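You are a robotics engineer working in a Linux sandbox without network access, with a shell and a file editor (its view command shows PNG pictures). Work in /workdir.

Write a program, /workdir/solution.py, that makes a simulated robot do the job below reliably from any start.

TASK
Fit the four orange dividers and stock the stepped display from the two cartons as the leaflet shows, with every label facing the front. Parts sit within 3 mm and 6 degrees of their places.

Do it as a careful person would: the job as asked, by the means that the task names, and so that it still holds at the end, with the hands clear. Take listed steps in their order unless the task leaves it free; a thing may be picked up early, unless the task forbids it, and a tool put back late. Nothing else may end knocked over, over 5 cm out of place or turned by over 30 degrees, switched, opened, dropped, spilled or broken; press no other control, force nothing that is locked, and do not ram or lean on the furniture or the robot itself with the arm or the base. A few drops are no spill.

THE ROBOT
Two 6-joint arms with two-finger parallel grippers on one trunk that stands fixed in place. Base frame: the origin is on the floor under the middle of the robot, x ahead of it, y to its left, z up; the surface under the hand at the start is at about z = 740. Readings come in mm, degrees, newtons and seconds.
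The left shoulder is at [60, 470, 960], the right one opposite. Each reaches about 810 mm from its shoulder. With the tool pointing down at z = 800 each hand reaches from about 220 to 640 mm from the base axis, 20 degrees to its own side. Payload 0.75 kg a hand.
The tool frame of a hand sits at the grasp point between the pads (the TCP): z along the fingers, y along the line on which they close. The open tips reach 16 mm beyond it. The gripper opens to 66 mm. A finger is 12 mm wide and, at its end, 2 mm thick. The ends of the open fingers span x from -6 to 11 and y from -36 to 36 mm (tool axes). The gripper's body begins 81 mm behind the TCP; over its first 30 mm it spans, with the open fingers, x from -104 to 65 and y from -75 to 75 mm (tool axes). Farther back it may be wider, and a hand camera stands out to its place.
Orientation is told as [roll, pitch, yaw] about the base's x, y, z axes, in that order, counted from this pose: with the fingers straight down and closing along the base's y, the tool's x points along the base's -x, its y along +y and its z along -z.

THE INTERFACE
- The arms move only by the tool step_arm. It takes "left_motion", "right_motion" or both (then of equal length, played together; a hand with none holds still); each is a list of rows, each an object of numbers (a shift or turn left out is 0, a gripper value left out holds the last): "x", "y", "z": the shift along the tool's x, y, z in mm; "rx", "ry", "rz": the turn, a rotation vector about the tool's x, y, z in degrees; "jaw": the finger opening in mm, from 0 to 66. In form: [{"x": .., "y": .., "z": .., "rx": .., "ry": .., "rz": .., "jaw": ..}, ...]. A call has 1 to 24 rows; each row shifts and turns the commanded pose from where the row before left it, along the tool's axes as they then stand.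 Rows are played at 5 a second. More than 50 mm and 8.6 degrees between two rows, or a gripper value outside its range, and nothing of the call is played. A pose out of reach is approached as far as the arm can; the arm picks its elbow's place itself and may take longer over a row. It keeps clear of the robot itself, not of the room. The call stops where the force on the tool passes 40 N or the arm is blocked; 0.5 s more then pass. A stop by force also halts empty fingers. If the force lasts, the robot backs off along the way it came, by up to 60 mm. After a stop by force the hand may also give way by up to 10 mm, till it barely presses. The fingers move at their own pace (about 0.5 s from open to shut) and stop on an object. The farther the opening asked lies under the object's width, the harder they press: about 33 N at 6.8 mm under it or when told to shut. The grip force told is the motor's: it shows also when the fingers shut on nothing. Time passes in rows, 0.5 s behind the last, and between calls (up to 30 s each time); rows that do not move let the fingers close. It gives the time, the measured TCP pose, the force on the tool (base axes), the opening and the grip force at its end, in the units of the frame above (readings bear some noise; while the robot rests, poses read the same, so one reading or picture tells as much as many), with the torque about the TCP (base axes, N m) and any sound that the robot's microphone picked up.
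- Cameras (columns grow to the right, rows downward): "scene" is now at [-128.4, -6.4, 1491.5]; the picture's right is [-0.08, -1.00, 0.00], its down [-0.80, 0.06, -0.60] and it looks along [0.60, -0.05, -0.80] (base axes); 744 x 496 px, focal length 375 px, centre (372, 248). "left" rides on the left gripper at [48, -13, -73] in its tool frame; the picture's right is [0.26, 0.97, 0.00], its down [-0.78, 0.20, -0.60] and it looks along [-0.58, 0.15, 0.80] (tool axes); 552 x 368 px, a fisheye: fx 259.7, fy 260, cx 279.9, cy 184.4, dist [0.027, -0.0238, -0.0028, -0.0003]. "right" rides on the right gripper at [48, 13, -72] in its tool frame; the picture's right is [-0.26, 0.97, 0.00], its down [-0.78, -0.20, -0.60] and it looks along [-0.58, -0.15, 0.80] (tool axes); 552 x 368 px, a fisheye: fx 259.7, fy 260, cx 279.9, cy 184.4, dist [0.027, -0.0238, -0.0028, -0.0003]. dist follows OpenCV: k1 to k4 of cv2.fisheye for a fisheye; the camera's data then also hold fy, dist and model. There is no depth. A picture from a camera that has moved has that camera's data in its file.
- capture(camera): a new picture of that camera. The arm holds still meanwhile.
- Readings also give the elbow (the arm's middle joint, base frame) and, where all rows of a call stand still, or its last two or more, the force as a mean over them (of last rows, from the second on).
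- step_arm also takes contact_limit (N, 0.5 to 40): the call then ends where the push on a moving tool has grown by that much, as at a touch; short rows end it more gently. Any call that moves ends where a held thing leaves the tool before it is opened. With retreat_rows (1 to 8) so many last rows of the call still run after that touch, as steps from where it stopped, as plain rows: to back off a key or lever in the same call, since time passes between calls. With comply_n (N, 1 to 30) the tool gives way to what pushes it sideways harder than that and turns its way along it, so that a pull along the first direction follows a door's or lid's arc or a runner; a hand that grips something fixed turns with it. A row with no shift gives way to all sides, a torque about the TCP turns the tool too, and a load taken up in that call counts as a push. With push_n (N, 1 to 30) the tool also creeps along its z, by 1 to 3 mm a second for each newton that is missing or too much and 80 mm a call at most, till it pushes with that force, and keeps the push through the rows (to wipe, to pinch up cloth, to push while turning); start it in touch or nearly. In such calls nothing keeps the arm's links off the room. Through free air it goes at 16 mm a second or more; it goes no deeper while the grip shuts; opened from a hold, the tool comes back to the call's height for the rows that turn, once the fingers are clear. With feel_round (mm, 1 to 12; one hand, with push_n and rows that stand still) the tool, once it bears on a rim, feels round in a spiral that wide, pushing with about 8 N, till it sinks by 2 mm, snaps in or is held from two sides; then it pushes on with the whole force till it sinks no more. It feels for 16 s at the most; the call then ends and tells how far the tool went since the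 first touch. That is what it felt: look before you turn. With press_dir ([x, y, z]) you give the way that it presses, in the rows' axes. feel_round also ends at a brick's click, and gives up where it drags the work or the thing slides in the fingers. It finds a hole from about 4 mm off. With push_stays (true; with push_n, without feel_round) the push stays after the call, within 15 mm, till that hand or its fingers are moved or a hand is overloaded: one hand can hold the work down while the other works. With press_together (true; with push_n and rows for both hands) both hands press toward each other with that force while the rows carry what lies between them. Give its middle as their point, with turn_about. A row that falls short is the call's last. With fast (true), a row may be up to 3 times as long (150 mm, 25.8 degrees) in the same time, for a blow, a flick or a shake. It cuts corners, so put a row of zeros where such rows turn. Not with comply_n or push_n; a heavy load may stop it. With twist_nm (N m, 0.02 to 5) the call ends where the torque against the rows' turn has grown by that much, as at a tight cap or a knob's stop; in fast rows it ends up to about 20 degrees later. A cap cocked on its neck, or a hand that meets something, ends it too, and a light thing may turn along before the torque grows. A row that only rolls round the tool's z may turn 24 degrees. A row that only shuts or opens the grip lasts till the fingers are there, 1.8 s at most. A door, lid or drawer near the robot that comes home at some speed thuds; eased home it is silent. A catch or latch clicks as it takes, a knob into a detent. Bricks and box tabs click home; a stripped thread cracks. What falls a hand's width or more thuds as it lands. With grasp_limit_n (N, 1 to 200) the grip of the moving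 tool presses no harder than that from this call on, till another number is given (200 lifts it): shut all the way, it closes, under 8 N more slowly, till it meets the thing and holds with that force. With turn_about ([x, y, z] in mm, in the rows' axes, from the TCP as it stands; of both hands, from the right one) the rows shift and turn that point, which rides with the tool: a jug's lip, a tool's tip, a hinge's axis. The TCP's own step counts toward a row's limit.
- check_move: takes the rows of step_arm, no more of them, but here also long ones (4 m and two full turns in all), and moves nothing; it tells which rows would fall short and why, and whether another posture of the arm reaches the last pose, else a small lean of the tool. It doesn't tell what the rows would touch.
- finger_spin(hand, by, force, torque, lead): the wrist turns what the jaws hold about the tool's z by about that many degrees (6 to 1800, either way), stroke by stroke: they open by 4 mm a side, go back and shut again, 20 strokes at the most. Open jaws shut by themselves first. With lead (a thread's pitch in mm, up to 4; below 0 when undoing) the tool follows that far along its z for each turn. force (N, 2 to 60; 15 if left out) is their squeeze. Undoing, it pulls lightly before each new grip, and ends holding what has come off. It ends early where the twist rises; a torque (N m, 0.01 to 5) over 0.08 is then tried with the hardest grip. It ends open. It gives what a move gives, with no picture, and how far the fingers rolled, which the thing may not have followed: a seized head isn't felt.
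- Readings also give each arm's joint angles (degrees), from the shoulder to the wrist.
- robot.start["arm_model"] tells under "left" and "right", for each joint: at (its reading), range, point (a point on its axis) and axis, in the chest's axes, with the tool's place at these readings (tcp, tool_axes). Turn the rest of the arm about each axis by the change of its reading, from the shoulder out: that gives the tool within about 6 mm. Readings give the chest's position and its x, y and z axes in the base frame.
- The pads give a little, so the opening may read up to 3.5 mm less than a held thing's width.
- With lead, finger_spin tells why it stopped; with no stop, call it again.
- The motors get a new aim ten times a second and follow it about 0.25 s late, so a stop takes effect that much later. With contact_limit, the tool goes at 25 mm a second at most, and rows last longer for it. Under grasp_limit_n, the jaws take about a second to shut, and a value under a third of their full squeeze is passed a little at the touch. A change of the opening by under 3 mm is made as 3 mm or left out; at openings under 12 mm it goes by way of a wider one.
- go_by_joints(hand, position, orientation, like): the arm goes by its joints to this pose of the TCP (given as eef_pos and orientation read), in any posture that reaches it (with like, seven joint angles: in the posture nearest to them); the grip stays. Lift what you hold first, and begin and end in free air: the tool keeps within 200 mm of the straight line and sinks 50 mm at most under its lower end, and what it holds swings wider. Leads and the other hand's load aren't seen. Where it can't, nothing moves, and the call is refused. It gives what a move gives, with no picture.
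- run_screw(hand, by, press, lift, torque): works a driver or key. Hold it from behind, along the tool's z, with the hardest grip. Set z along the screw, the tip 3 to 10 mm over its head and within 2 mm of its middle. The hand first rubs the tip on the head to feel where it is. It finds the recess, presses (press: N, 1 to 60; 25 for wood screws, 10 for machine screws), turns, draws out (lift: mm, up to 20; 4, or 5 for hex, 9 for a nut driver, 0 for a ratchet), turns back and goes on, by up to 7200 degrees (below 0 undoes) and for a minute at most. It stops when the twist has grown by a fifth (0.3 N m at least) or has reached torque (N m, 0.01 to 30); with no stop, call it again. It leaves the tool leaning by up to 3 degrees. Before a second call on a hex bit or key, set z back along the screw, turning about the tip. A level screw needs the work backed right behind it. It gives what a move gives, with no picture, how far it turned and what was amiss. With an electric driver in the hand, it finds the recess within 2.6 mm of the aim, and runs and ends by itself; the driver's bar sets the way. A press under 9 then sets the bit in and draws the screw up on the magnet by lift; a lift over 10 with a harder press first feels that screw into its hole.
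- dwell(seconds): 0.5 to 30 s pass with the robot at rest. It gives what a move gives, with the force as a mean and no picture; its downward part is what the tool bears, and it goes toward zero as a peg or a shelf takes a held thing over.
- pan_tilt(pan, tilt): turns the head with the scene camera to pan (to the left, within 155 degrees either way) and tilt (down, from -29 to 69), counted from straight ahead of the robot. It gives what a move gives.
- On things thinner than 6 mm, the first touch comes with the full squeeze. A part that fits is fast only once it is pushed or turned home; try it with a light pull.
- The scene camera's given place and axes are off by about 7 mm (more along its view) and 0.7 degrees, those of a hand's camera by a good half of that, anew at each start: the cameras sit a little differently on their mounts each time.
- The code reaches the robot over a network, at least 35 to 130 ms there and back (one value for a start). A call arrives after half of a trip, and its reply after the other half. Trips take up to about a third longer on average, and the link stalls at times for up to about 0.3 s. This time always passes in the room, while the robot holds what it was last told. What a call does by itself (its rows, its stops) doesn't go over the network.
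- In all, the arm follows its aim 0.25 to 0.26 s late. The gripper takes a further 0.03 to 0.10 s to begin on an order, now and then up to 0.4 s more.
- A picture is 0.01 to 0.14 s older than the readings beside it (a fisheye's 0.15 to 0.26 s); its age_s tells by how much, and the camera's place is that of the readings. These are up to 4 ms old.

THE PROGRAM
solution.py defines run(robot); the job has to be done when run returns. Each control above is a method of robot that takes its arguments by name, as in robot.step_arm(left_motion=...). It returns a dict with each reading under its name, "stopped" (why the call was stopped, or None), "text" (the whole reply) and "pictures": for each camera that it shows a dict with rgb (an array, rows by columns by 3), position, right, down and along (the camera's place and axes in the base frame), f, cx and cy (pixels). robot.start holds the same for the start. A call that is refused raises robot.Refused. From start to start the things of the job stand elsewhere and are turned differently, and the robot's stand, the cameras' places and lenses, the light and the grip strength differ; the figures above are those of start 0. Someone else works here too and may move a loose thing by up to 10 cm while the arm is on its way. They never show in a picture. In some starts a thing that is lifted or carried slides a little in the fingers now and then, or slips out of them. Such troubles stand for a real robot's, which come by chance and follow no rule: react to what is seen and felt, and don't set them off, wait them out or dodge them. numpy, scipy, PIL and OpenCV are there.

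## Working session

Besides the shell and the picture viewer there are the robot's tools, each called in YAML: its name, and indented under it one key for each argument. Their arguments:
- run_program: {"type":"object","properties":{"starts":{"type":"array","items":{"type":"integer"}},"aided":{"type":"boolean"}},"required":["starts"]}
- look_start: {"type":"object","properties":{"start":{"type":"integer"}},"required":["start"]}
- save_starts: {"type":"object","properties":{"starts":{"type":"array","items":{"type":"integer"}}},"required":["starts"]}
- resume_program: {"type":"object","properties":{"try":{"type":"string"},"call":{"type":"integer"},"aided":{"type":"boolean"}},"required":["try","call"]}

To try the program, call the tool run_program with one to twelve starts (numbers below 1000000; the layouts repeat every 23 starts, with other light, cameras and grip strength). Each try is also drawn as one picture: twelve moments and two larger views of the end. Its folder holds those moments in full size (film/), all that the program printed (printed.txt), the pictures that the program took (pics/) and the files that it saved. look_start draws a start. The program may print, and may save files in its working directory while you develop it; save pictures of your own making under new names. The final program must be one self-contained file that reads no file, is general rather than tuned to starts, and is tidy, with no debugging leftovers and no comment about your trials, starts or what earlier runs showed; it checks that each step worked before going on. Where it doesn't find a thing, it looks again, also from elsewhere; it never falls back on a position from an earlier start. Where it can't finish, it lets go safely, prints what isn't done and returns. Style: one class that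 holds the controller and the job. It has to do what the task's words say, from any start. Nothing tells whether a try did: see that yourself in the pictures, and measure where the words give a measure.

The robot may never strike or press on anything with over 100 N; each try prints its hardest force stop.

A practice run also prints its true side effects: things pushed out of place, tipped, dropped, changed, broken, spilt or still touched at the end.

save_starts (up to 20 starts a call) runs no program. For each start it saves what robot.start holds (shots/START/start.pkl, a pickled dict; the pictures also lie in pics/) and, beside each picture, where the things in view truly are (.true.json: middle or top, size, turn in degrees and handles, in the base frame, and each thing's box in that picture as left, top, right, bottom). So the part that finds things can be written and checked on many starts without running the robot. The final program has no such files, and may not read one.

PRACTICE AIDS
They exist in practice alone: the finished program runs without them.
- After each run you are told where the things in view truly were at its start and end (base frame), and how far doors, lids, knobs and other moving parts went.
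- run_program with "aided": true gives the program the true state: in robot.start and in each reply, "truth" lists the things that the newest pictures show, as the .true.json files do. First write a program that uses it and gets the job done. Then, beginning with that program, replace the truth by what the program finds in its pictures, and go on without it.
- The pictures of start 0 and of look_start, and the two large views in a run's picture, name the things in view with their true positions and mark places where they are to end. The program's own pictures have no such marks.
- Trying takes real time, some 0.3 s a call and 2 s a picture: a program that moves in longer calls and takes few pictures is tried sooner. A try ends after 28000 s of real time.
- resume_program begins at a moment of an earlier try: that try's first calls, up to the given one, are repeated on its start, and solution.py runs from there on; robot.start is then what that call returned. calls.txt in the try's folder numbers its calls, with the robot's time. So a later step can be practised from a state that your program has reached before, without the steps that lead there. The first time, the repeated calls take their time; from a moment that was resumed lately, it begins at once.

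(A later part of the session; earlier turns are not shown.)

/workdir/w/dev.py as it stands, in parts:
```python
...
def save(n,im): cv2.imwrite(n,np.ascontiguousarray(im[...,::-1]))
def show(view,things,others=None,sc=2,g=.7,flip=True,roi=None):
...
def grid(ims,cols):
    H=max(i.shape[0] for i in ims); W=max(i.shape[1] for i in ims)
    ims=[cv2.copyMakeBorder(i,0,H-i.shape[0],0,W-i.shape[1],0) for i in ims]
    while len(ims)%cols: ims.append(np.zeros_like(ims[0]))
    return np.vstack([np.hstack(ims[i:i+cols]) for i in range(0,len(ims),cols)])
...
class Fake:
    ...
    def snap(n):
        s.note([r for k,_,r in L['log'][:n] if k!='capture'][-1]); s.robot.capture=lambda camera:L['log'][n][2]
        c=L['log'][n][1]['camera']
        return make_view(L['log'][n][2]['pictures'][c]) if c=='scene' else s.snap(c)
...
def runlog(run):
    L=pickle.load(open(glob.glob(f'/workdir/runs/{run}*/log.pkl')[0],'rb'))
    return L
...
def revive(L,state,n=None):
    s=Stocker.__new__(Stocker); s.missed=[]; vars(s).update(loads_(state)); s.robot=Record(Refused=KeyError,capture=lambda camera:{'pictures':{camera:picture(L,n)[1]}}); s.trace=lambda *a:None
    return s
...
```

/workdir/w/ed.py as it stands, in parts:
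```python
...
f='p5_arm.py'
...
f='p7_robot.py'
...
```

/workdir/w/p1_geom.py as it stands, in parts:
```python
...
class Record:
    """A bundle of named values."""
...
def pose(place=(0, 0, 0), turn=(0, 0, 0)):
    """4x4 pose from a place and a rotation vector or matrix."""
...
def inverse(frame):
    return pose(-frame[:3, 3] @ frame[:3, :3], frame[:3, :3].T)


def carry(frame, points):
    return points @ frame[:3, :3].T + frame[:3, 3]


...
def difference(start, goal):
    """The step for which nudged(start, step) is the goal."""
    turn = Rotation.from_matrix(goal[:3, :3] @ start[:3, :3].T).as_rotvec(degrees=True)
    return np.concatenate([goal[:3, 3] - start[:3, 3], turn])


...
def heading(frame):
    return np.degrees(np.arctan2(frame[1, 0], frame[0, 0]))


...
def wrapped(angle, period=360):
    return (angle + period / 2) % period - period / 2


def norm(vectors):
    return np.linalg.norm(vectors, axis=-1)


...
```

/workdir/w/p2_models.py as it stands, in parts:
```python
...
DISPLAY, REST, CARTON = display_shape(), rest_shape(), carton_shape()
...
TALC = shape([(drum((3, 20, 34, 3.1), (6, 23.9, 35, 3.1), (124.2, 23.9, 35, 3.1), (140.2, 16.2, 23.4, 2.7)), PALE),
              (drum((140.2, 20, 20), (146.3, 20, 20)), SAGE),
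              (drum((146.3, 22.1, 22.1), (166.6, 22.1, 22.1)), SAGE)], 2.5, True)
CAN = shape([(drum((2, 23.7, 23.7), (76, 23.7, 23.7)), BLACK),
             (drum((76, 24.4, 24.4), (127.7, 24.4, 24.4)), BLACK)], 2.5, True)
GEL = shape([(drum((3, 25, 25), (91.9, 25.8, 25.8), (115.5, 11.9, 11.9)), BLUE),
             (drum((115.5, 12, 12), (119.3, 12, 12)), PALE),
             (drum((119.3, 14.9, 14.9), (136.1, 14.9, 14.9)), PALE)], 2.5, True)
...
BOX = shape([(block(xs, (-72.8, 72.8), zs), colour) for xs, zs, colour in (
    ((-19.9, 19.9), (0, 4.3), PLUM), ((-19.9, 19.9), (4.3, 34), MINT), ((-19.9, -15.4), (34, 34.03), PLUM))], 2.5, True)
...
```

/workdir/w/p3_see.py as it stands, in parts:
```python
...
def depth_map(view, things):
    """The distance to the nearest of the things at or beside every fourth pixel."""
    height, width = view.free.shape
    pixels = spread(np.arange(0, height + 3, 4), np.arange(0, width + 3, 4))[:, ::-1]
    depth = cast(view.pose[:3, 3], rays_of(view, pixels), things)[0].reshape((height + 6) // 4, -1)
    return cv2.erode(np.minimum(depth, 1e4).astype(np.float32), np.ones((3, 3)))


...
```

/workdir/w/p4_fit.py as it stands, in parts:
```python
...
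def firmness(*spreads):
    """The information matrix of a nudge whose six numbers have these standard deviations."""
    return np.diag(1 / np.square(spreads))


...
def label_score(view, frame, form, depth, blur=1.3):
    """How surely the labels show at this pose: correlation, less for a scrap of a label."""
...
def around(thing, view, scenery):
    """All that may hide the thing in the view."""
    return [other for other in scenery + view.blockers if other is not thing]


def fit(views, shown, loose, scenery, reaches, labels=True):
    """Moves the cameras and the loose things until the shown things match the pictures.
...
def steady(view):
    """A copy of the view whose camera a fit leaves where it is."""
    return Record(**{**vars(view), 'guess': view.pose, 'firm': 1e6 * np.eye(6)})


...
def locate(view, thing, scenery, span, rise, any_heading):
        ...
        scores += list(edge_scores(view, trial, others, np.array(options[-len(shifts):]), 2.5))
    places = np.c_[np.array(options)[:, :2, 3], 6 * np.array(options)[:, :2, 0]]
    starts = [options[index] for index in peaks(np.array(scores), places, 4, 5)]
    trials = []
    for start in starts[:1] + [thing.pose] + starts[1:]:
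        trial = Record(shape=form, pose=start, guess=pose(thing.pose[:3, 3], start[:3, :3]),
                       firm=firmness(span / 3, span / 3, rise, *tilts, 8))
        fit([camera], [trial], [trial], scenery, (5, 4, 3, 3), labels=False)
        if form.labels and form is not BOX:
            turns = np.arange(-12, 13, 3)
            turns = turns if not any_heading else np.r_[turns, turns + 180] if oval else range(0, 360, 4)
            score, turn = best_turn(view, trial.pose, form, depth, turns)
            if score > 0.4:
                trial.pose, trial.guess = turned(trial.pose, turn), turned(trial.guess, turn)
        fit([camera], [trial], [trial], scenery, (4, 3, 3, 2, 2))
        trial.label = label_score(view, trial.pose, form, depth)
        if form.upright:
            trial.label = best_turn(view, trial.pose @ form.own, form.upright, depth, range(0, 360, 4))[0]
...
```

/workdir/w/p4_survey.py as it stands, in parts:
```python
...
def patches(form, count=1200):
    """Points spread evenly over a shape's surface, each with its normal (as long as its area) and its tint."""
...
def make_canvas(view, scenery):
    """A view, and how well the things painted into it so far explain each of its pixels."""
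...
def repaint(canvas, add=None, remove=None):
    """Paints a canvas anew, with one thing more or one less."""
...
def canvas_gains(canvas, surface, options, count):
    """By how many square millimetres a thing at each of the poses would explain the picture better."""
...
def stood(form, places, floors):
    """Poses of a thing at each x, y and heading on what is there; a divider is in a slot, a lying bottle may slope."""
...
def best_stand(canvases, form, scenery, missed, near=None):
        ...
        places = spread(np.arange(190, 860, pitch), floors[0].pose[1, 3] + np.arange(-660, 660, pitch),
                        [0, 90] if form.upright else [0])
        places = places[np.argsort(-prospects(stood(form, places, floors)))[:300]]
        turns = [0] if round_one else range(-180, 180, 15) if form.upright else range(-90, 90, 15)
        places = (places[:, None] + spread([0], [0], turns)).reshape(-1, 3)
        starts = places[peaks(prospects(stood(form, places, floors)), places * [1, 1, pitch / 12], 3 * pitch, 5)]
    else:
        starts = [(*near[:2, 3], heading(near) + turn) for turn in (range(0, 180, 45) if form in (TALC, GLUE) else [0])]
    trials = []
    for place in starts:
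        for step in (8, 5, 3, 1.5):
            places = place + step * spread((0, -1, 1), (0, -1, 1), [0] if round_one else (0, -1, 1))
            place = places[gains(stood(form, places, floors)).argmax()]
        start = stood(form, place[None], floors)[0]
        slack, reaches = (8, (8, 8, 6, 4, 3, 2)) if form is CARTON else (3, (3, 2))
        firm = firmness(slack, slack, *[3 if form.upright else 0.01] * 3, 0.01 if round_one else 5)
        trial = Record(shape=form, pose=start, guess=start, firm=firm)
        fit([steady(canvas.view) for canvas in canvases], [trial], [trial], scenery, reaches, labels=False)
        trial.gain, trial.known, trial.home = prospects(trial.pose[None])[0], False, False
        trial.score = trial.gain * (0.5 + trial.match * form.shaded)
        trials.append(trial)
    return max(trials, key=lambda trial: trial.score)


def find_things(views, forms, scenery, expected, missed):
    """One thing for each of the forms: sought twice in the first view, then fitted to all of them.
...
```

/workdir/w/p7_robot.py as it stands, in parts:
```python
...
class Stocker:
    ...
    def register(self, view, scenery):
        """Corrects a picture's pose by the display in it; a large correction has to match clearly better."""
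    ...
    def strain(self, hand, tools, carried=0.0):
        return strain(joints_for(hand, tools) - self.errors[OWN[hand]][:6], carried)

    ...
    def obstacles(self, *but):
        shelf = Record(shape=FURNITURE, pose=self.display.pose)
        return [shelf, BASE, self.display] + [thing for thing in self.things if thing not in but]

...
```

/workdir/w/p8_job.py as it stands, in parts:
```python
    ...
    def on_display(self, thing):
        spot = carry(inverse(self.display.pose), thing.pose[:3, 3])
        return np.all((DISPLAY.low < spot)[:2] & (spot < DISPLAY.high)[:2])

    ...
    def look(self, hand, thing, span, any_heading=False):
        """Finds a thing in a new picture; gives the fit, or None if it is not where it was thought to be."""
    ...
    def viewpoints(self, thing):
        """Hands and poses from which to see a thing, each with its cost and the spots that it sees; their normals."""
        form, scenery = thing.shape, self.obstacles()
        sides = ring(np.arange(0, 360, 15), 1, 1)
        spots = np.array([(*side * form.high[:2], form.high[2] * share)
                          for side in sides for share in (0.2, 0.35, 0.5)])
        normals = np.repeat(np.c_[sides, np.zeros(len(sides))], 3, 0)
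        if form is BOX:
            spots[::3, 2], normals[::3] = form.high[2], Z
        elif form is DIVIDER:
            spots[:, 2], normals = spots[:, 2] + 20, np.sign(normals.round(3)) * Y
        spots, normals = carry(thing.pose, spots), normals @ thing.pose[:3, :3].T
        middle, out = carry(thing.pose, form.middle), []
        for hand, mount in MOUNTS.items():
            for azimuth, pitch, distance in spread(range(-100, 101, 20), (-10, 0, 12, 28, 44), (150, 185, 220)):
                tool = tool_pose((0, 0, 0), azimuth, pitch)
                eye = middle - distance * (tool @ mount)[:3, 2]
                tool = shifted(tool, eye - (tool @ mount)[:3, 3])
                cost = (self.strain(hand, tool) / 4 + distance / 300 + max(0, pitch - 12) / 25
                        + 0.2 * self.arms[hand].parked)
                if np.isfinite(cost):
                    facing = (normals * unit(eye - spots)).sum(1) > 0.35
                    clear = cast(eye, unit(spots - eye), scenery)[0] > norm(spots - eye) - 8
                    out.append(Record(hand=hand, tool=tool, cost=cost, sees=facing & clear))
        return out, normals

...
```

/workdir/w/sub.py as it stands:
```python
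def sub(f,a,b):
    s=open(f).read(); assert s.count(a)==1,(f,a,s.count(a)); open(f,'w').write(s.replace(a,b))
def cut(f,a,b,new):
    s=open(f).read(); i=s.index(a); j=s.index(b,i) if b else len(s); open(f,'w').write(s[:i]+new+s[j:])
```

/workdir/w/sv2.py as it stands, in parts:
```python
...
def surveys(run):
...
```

View /workdir/w/a.png

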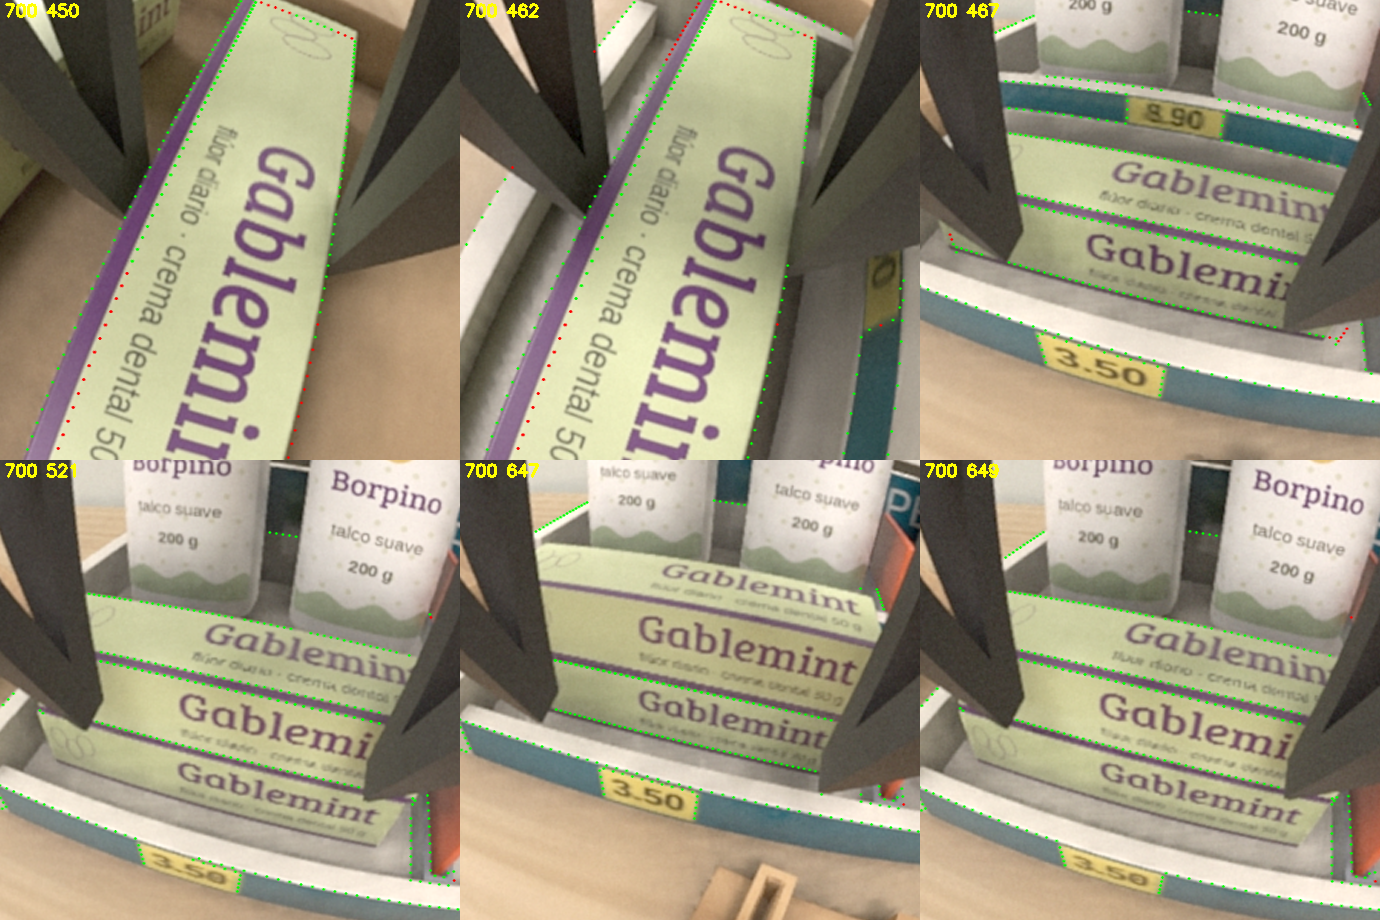

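```bash
cd /workdir/w && export OMP_NUM_THREADS=1 OPENBLAS_NUM_THREADS=1; cat > t.py <<'E'
from dev import *
for run in sys.argv[1:]:
  L=runlog(run)
  for k in L['looks']:
    if k['kind']!='look': continue
    s=revive(L,k['state'],k['n']); t=s.things[k['index']]
    if t.shape is not BOX: continue
    v=s.snap(k['hand']); t.pose=k['after']
    if s.on_display(t): s.register(v,s.obstacles())
    d=depth_map(v,around(t,v,s.obstacles()))
    ys=np.arange(-10,10.1,1)
    sc=np.array([label_score(v,t.pose@pose(y*Y),BOX,d,1.3) for y in ys])
    print(run[-3:],k['n'],'best',ys[sc.argmax()],'%.2f'%sc.max(),'at0 %.2f'%sc[10],(sc*100).round().astype(int) if abs(ys[sc.argmax()])>0 else '')
E
python3 t.py 034_start700 034_start690 034_start692 034_start695 034_start696 034_start697 > o.txt & python3 t.py 034_start701 034_start702 034_start703 034_start708 034_start710 034_start711 > o1.txt; wait; cat o.txt o1.txt | grep -v 'best 0.0'; cat o.txt o1.txt | wc -l; grep ^700 o.txt
```

```text
700 446 best 5.0 0.95 at0 0.86 [86 85 84 84 85 87 86 84 84 86 86 85 86 90 95 95 91 87 84 77 70]
700 467 best 4.0 0.93 at0 0.81 [82 81 80 80 82 83 81 80 80 81 81 81 84 89 93 92 87 82 81 82 82]
700 470 best -3.0 0.06 at0 0.04 [5 5 5 5 4 4 5 6 6 5 4 3 3 2 1 0 0 0 0 0 1]
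700 538 best 1.0 0.94 at0 0.91 [81 83 83 81 80 81 82 81 82 85 91 94 91 86 82 82 82 81 81 82 83]
700 647 best 5.0 0.90 at0 0.69 [71 69 66 65 67 69 69 67 67 68 69 69 71 78 87 90 83 73 68 68 68]
126
700 443 best 0.0 0.95 at0 0.95 
700 446 best 5.0 0.95 at0 0.86 [86 85 84 84 85 87 86 84 84 86 86 85 86 90 95 95 91 87 84 77 70]
700 467 best 4.0 0.93 at0 0.81 [82 81 80 80 82 83 81 80 80 81 81 81 84 89 93 92 87 82 81 82 82]
700 470 best -3.0 0.06 at0 0.04 [5 5 5 5 4 4 5 6 6 5 4 3 3 2 1 0 0 0 0 0 1]
700 474 best 0.0 0.96 at0 0.96 
700 478 best 0.0 0.95 at0 0.95 
700 495 best 0.0 0.95 at0 0.95 
700 521 best 0.0 0.94 at0 0.94 
700 524 best 0.0 0.96 at0 0.96 
700 538 best 1.0 0.94 at0 0.91 [81 83 83 81 80 81 82 81 82 85 91 94 91 86 82 82 82 81 81 82 83]
700 647 best 5.0 0.90 at0 0.69 [71 69 66 65 67 69 69 67 67 68 69 69 71 78 87 90 83 73 68 68 68]
700 649 best 0.0 0.94 at0 0.94 
```

```bash
cd /workdir/w && export OMP_NUM_THREADS=1 OPENBLAS_NUM_THREADS=1; python3 - <<'E'
from sub import *
sub('p4_fit.py',"""        if form.labels and form is not BOX:
            turns""","""        if form is BOX:
            slides = [trial.pose @ pose(Y * step) for step in sorted(range(-9, 10), key=abs)]
            trial.pose = max(slides, key=lambda frame: label_score(view, frame, form, depth))
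        elif form.labels:
            turns""")
E
cat > t.py <<'E'
from dev import *
for run in sys.argv[1:]:
  L=runlog(run)
  for k in L['looks']:
    if k['kind']!='look': continue
    s=revive(L,k['state'],k['n']); t=s.things[k['index']]
    if t.shape is not BOX: continue
    t0=time.time(); f=s.look(k['hand'],t,*k['args']); d=difference(k['after'],t.pose)
    print(run[-3:],k['n'],bool(f),'m %.2f l %.2f'%(f.match,f.label) if f else '',d[[0,1,2,5]].round(1),'BIG'*int(norm(d[:3])>0.5 or abs(d[5])>1),'%.1fs'%(time.time()-t0))
E
python3 t.py 034_start700 034_start690 034_start692 034_start695 034_start696 034_start697 > o.txt & python3 t.py 034_start701 034_start702 034_start703 034_start708 034_start710 034_start711 > o1.txt; wait; cat o.txt o1.txt | grep 'BIG\|False'; tail -3 o.txt;  for n in 701 703; do grep -B6 -A8 'cannot be' ../runs/034_start$n/trace.txt | grep -v hop| cut -c1-200; done
```

```text
700 446 True m 0.70 l 0.96 [1.7 4.2 0.1 0.1] BIG 0.3s
700 467 True m 0.90 l 0.93 [ 0.1  4.3 -0.1 -0. ] BIG 0.9s
700 470 False  [0. 0. 0. 0.]  1.6s
700 538 True m 0.93 l 0.94 [ 0.1  1.   0.  -0. ] BIG 0.9s
700 647 True m 0.93 l 0.90 [ 0.2  4.8 -0.1  0. ] BIG 0.9s
697 524 True m 0.76 l 0.94 [0. 0. 0. 0.]  0.9s
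697 637 True m 0.86 l 0.87 [0. 0. 0. 0.]  1.0s
697 639 True m 0.76 l 0.94 [0. 0. 0. 0.]  1.0s
   #411 held jaw 42.0 m 0.73 l 0.98 moved [ 0.5 -0.3 -0.5 -0.1  0.1 -0.2] lean 0.4 
   #416 look toothpaste True m 0.90 l 0.92  OFF [ 0.2 -1.1 -0.6  0.3]
   #419 look toothpaste True m 0.72 l 0.95  
Looking again: the toothpaste cannot be brought to its place.
#421 survey box [513. 461. 742.] box [ 620. -350.  742.] toot [434. 490. 746.] tub [ 612. -303.  746.] tub [ 539. -403.  746.] glue [ 527. -313.  746.] box [434. -82. 742.]
   #438 look toothpaste True m 0.69 l 0.94  
#438 leg toothpaste left pitch 0 az 10 [ 0.  0. 28.] to [350. 150. 742.] False 3.6 t 1544
   #440 look toothpaste True m 0.76 l 0.95  
     reach [ 1.3 -0.6  1.1]
   #444 held jaw 39.0 first moved [-0.  -0.3  0.5  1.9 -0.  -0. ] lean 1.9 
     lift 0 0
   #449 held jaw 39.0 m 0.72 l 0.96 moved [ 0.2  0.  -0.2 -0.6  0.2 -0. ] lean 1.3 
   #493 held jaw 42.2 m 0.80 l 0.99 moved [-0.4 -0.1 -0.2 -0.  -0.   0. ] lean 0.2 
   #498 look toothpaste True m 0.90 l 0.93  OFF [ 0.   0.6 -0.5  0. ]
   #501 look toothpaste True m 0.76 l 0.95  
Looking again: the toothpaste cannot be brought to its place.
#503 survey box [645. 392. 739.] box [ 620. -385.  739.] toot [570. 431. 743.] tub [ 613. -339.  743.] tub [ 536. -433.  743.] glue [ 528. -343.  743.] box [420.  80. 739.]
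   #520 look toothpaste True m 0.79 l 0.95  
#520 leg toothpaste left pitch 0 az 50 [ 0.  0. 28.] to [300. 300. 739.] False 3.8 t 1789
   #522 look toothpaste True m 0.73 l 0.95  
     reach [ 1.  -0.1  0.1]
   #526 held jaw 39.0 first moved [-0.1 -0.6 -0.   2.4 -0.   0. ] lean 2.4 
     lift 0 -1
   #531 held jaw 39.0 m 0.63 l 0.97 moved [ 0.   0.   0.  -0.5  0.1 -0. ] lean 2.1 
```

```bash
cd /workdir/w && export OMP_NUM_THREADS=1 OPENBLAS_NUM_THREADS=1; cat > t.py <<'E'
from dev import *
for run in sys.argv[1:]:
  L=runlog(run); run=run[-3:]
  for k in L['looks']:
    if k['kind']!='look' or not k['args'][1]: continue
    s=revive(L,k['state'],k['n']); t=s.things[k['index']]
    if t.shape is not BOX or s.on_display(t): continue
    if not s.look(k['hand'],t,*k['args']): continue
    c=min((o for o in s.things if o.shape is CARTON),key=lambda o:norm(o.pose[:2,3]-t.pose[:2,3]))
    def rel():
        r=inverse(c.pose)@t.pose; 
        if r[0,0]<0: r=pose(turn=Z*180)@r
        return r[:3,3].round(1),round(heading(r),1)
    def room(): return max(s.room('left',t,t.pose@g.tool,g,g.width+11) for g in BOX.grasps if np.isfinite(s.strain('left',t.pose@g.tool)))
    a=rel(),round(room(),1)
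    v=s.snap(k['hand']); c.guess=c.pose; c.firm=firmness(6,6,3,.01,.01,2)
    fit([steady(v)],[c],[c],s.obstacles(),(12,9,6,4,3,2),labels=False)
    print(run,k['n'],*a,'->',rel(),round(room(),1),'m %.2f'%c.match)
E
python3 t.py 034_start700 034_start690 034_start692 034_start695 034_start696 034_start697 > o.txt & python3 t.py 034_start701 034_start702 034_start703 034_start708 034_start710 034_start711 > o1.txt; wait; cat o.txt o1.txt | sed 's/array//g; s/np.float64//g'
```

```text
700 443 (([-10.9,   2.5,   1.1]), (3.6)) 7.3 -> (([-10.5,  -0.8,   3.4]), (3.6)) 9.6 m 0.40
700 474 (([-86.3,   3.3,   2.5]), (-5.0)) 6.4 -> (([-85.3,   4.2,   2.5]), (-4.9)) 7.4 m 0.43
690 417 (([-9.7,  2.1,  2.3]), (2.2)) 8.5 -> (([-10.3,   1.6,   4.2]), (3.0)) 10.4 m 0.46
690 441 (([-85. ,   3.3,   2.5]), (-6.8)) 7.4 -> (([-87.7,   0.8,   3.9]), (-5.9)) 5.9 m 0.40
692 480 (([-11.4,  -0.8,   2.3]), (4.1)) 8.5 -> (([-13.7,  -0.2,   3.3]), (4.0)) 9.6 m 0.44
692 521 (([-86.6,  -2. ,   3.4]), (-4.8)) 6.1 -> (([-88.9,  -1.1,   4.7]), (-5.0)) 5.4 m 0.54
695 487 (([-9.9,  3.3,  2.1]), (3.9)) 8.3 -> (([-10.4,   2.4,   3.6]), (3.8)) 9.8 m 0.54
695 516 (([-84.8,   2.3,   1.8]), (-5.1)) 7.8 -> (([-89.3,   1.2,   5.1]), (-5.1)) 5.4 m 0.46
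695 546 (([-90.6,   3.6,   1.9]), (-5.0)) 2.9 -> (([-92.6,   0.3,   3.4]), (-4.4)) 2.0 m 0.37
696 389 (([-8.5,  5.3,  3. ]), (4.1)) 9.2 -> (([-8.8,  2.9,  3.8]), (4.2)) 10.0 m 0.37
696 432 (([-83.4,   5.8,   2.7]), (-4.9)) 8.7 -> (([-87.3,   1. ,   5.2]), (-4.8)) 6.2 m 0.46
697 438 (([-11.5,   3.8,   1.9]), (3.4)) 7.3 -> (([-10.7,   1.8,   3.5]), (3.6)) 9.0 m 0.41
697 472 (([-86.5,   3.5,   1.8]), (-5.6)) 6.1 -> (([-88.8,   0.1,   4.5]), (-5.1)) 5.2 m 0.55
701 395 (([-24.9,   4.5,   1.9]), (7.4)) 8.1 -> (([-24.2,   4. ,   3. ]), (7.0)) 9.2 m 0.22
701 419 (([-99.5,   0.2,   1.5]), (-1.4)) -1.6 -> (([-99. ,  -2.3,   0.7]), (-1.0)) -1.7 m 0.26
701 438 (([-86.2,  -0.3,   1.8]), (-5.3)) 6.6 -> (([-87. ,  -0.5,   2.3]), (-5.1)) 5.7 m 0.44
702 426 (([-10.4,   2.6,   2.4]), (3.8)) 8.6 -> (([-11.2,   1.8,   4. ]), (3.3)) 10.2 m 0.48
702 453 (([-85.5,   2.5,   2.6]), (-5.2)) 7.1 -> (([-88.3,  -0.3,   3.9]), (-5.0)) 5.2 m 0.49
703 435 (([-21.6,   2.7,   2.5]), (4.0)) 8.7 -> (([-19.4,   1.3,   3. ]), (4.0)) 9.2 m 0.41
703 501 (([-96.3,   2.6,   2.3]), (-4.9)) -0.6 -> (([-97.4,   1.5,   4.7]), (-4.9)) -0.7 m 0.35
703 520 (([-86. ,   1.2,   2.8]), (-5.4)) 6.7 -> (([-87.8,  -0. ,   3.2]), (-5.0)) 5.3 m 0.53
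708 486 (([-8.9,  3.5,  1.7]), (1.4)) 8.0 -> (([-8.5,  1.1,  3.5]), (2.6)) 9.7 m 0.39
708 509 (([-84.1,   6.2,   1.8]), (-7.5)) 7.9 -> (([-87.7,   1.4,   4.1]), (-6.4)) 6.2 m 0.45
710 432 (([-10.6,   3.7,   3.1]), (4.1)) 9.3 -> (([-11. ,   2.2,   4.3]), (3.7)) 10.5 m 0.54
710 477 (([-85.7,   3.5,   2.4]), (-4.9)) 6.9 -> (([-88.9,   1.3,   4.8]), (-5.0)) 5.4 m 0.56
711 399 (([-10.5,   1.6,   3.3]), (4.1)) 7.4 -> (([-13.6,   0.5,   4.7]), (4.0)) 7.4 m 0.49
711 426 (([-85.3,   1.2,   3.2]), (-5.0)) 7.3 -> (([-86.8,   0.8,   3.9]), (-5.2)) 6.1 m 0.43
```

```bash
cd /workdir/w && export OMP_NUM_THREADS=1 OPENBLAS_NUM_THREADS=1; python3 - <<'E'
from sub import *
sub('p4_survey.py',"""        start = stood(form, place[None], floors)[0]
        slack, reaches = (8, (8, 8, 6, 4, 3, 2)) if form is CARTON else (3, (3, 2))
        firm = firmness(slack, slack, *[3 if form.upright else 0.01] * 3, 0.01 if round_one else 5)
        trial = Record(shape=form, pose=start, guess=start, firm=firm)
""","""        stands.append(stood(form, place[None], floors)[0])
    if form is CARTON and near is not None:
        stands += [stands[0] @ pose(12 * way) for way in (X, -X, Y, -Y)]
    slack, reaches = (8, (8, 8, 6, 4, 3, 2)) if form is CARTON else (3, (3, 2))
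    firm = firmness(slack, slack, *[3 if form.upright else 0.01] * 3, 0.01 if round_one else 5)
    for stand in stands:
        trial = Record(shape=form, pose=stand, guess=stand, firm=firm)
""")
sub('p4_survey.py',"""    trials = []
    for place in starts:""","""    stands, trials = [], []
    for place in starts:""")
E
cat > t.py <<'E'
from sv2 import *
def rel(c,things):
    t=min((t for t in things if t.shape in (GEL,TALC)),key=lambda t:norm(t.pose[:2,3]-c.pose[:2,3]))
    if t.shape is TALC: p=np.mean([u.pose[:3,3] for u in things if u.shape is TALC],0); want=(80,0)
    else: p=np.mean([u.pose[:3,3] for u in things if u.shape in (CAN,)],0); want=(85,0)
    r=carry(inverse(c.pose),p)[:2]; return (r*np.sign(r[0])).round(1)
for run in sys.argv[1:]:
    n,s,views,w,ex,old=next(surveys(run)); t0=time.time()
    found=find_things(views,w,s.obstacles(),ex,[]); out=[]
    for c in sorted((t for t in found if t.shape is CARTON),key=lambda c:c.pose[1,3]):
        o=min((t for t in old if t.shape is CARTON),key=lambda t:norm(t.pose[:2,3]-c.pose[:2,3]))
        out.append('old %s m%.2f new %s m%.2f dh %.1f'%(rel(o,found),o.match,rel(c,found),c.match,wrapped(heading(c.pose)-heading(o.pose),180)))
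    print(run[-3:],*out,'%.0fs'%(time.time()-t0),sep=' | ',flush=True)
E
timeout 570 python3 t.py 034_start701 034_start700 034_start690 034_start692 034_start695 034_start696 034_start697 > o.txt & timeout 570 python3 t.py 034_start703 034_start702 034_start708 034_start710 034_start711 028_start240 028_start241 > o1.txt; wait; cat o.txt o1.txt
```

```text
701 | old [83.   7.8] m0.37 new [83.   7.8] m0.37 dh 0.0 | old [65.2  8.1] m0.29 new [76.3  6.1] m0.32 dh 0.9 | 39s
700 | old [79.7 -2.3] m0.41 new [79.7 -2.3] m0.41 dh 0.0 | old [79.2  0.1] m0.33 new [79.2  0.1] m0.33 dh 0.0 | 30s
690 | old [84.3 -3. ] m0.42 new [84.3 -3. ] m0.42 dh 0.0 | old [78.  -4.8] m0.35 new [78.  -4.8] m0.35 dh 0.0 | 41s
692 | old [82.6 -3. ] m0.39 new [82.6 -3. ] m0.39 dh 0.0 | old [79.5 -2.4] m0.45 new [77.3 -2.4] m0.51 dh -0.0 | 50s
695 | old [82.2 -0.5] m0.44 new [80.8 -0.1] m0.49 dh -0.2 | old [80.7 -3.6] m0.35 new [80.7 -3.6] m0.35 dh 0.0 | 32s
696 | old [83.9  1.6] m0.55 new [83.9  1.6] m0.55 dh 0.0 | old [79.7  1.5] m0.51 new [79.7  1.5] m0.51 dh 0.0 | 32s
697 | old [84.6 -0.1] m0.48 new [80.7 -0.1] m0.49 dh 0.1 | old [78.  -0.6] m0.47 new [78.  -0.6] m0.47 dh 0.0 | 31s
703 | old [81.9  1.9] m0.39 new [82.  -3.3] m0.52 dh -0.4 | old [67.5 -0. ] m0.40 new [67.5 -0. ] m0.40 dh 0.0 | 43s
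702 | old [80.4 -5.7] m0.36 new [80.4 -5.7] m0.36 dh 0.0 | old [78.7  0.2] m0.51 new [78.7  0.2] m0.51 dh 0.0 | 36s
708 | old [83.1  5.5] m0.36 new [83.1  5.5] m0.36 dh 0.0 | old [79.6 -4.2] m0.36 new [79.6 -4.2] m0.36 dh 0.0 | 32s
710 | old [83.7  0.8] m0.52 new [83.7  0.8] m0.52 dh 0.0 | old [77.8  1. ] m0.40 new [77.8  1. ] m0.40 dh 0.0 | 30s
711 | old [84.9 -0.3] m0.44 new [84.9 -0.3] m0.44 dh 0.0 | old [78.8 -2.1] m0.51 new [78.8 -2.1] m0.51 dh 0.0 | 39s
240 | old [86.   2.2] m0.10 new [83.8 -0.6] m0.45 dh 0.2 | old [66.8 13.1] m0.13 new [66.3  9.1] m0.30 dh 0.8 | 37s
241 | old [84.3  9.8] m0.13 new [82.8 -4.3] m0.42 dh 3.1 | old [66.9  2.5] m0.14 new [61.8  2.2] m0.33 dh -1.4 | 38s
```

```bash
cd /workdir/w && export OMP_NUM_THREADS=1 OPENBLAS_NUM_THREADS=1; cat > t2.py <<'E'
from sv2 import *
import dev
for run in sys.argv[1:]:
    n,s,views,w,ex,old=next(surveys(run)); t0=time.time()
    if len(old)<10: continue
    c=max((t for t in old if t.shape is CARTON),key=lambda c:c.pose[1,3]); others=s.obstacles()+[t for t in old if t is not c]
    p=np.mean([u.pose[:3,3] for u in old if u.shape is TALC],0)
    cv=[make_canvas(v,s.obstacles()) for v in views]
    for k in cv:
        for t in old:
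            if t is not c: repaint(k,add=t)
    sf=patches(CARTON); out=[]
    sg=np.sign(carry(inverse(c.pose),p)[0])
    for d in ((0,0),(-12,0),(12,0),(0,12),(0,-12),(-20,0)):
        st=c.pose@pose((sg*d[0],sg*d[1],0)); t=Record(shape=CARTON,pose=st,guess=st,firm=firmness(8,8,.01,.01,.01,5))
        fit([steady(v) for v in views],[t],[t],others,(8,8,6,4,3,2),labels=False)
        g=sum(canvas_gains(k,sf,t.pose[None],9999) for k in cv)[0]
        out.append('%s m%.2f g%.0f'%((carry(inverse(t.pose),p)[:2]*sg).round(),t.match,g/1000))
    print(run[-3:],*out,sep=' | ',flush=True)
    if run[-3:]=='703':
        ims=[show(v,[c],others+v.blockers,sc=1) for v in views[:4]]; save('a.png',cv2.resize(grid(ims,2),None,fx=1.1,fy=1.1))
E
python3 t2.py 034_start703 034_start701 034_start700 034_start690 > o.txt & python3 t2.py 028_start240 028_start241 034_start695 034_start708 > o1.txt; wait; cat o.txt o1.txt
```

```text
703 | [68. -2.] m0.49 g47 | [77. -2.] m0.43 g47 | [56. -3.] m0.37 g42 | [67. -6.] m0.42 g43 | [68.  9.] m0.37 g46 | [79. -2.] m0.46 g47
701 | [66.  6.] m0.28 g52 | [77.  3.] m0.35 g52 | [53.  6.] m0.26 g53 | [66. -4.] m0.28 g51 | [66. 20.] m0.26 g49 | [80.  5.] m0.30 g51
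700 | [79. -1.] m0.34 g55 | [89. -1.] m0.33 g51 | [68. -0.] m0.31 g53 | [79. -8.] m0.31 g50 | [79.  8.] m0.37 g53 | [98. -1.] m0.28 g44
690 | [77. -5.] m0.39 g41 | [88. -5.] m0.35 g39 | [68. -5.] m0.37 g38 | [ 78. -10.] m0.42 g38 | [77.  5.] m0.34 g36 | [98. -5.] m0.30 g29
240 | [69. 10.] m0.32 g54 | [79.  9.] m0.32 g51 | [54. 10.] m0.29 g50 | [68.  0.] m0.30 g51 | [69. 24.] m0.27 g46 | [85. 10.] m0.28 g50
241 | [67. -1.] m0.30 g56 | [78. -1.] m0.30 g53 | [55. -1.] m0.27 g55 | [67. -6.] m0.31 g54 | [67. 11.] m0.32 g51 | [81. -1.] m0.26 g53
695 | [79.  1.] m0.49 g45 | [92.  1.] m0.33 g42 | [70.  1.] m0.42 g42 | [ 79. -12.] m0.34 g42 | [79.  7.] m0.37 g44 | [99.  1.] m0.34 g33
708 | [79. -4.] m0.39 g49 | [89. -5.] m0.30 g48 | [68. -5.] m0.34 g44 | [ 79. -11.] m0.35 g45 | [79.  8.] m0.35 g47 | [100.  -5.] m0.29 g39
```

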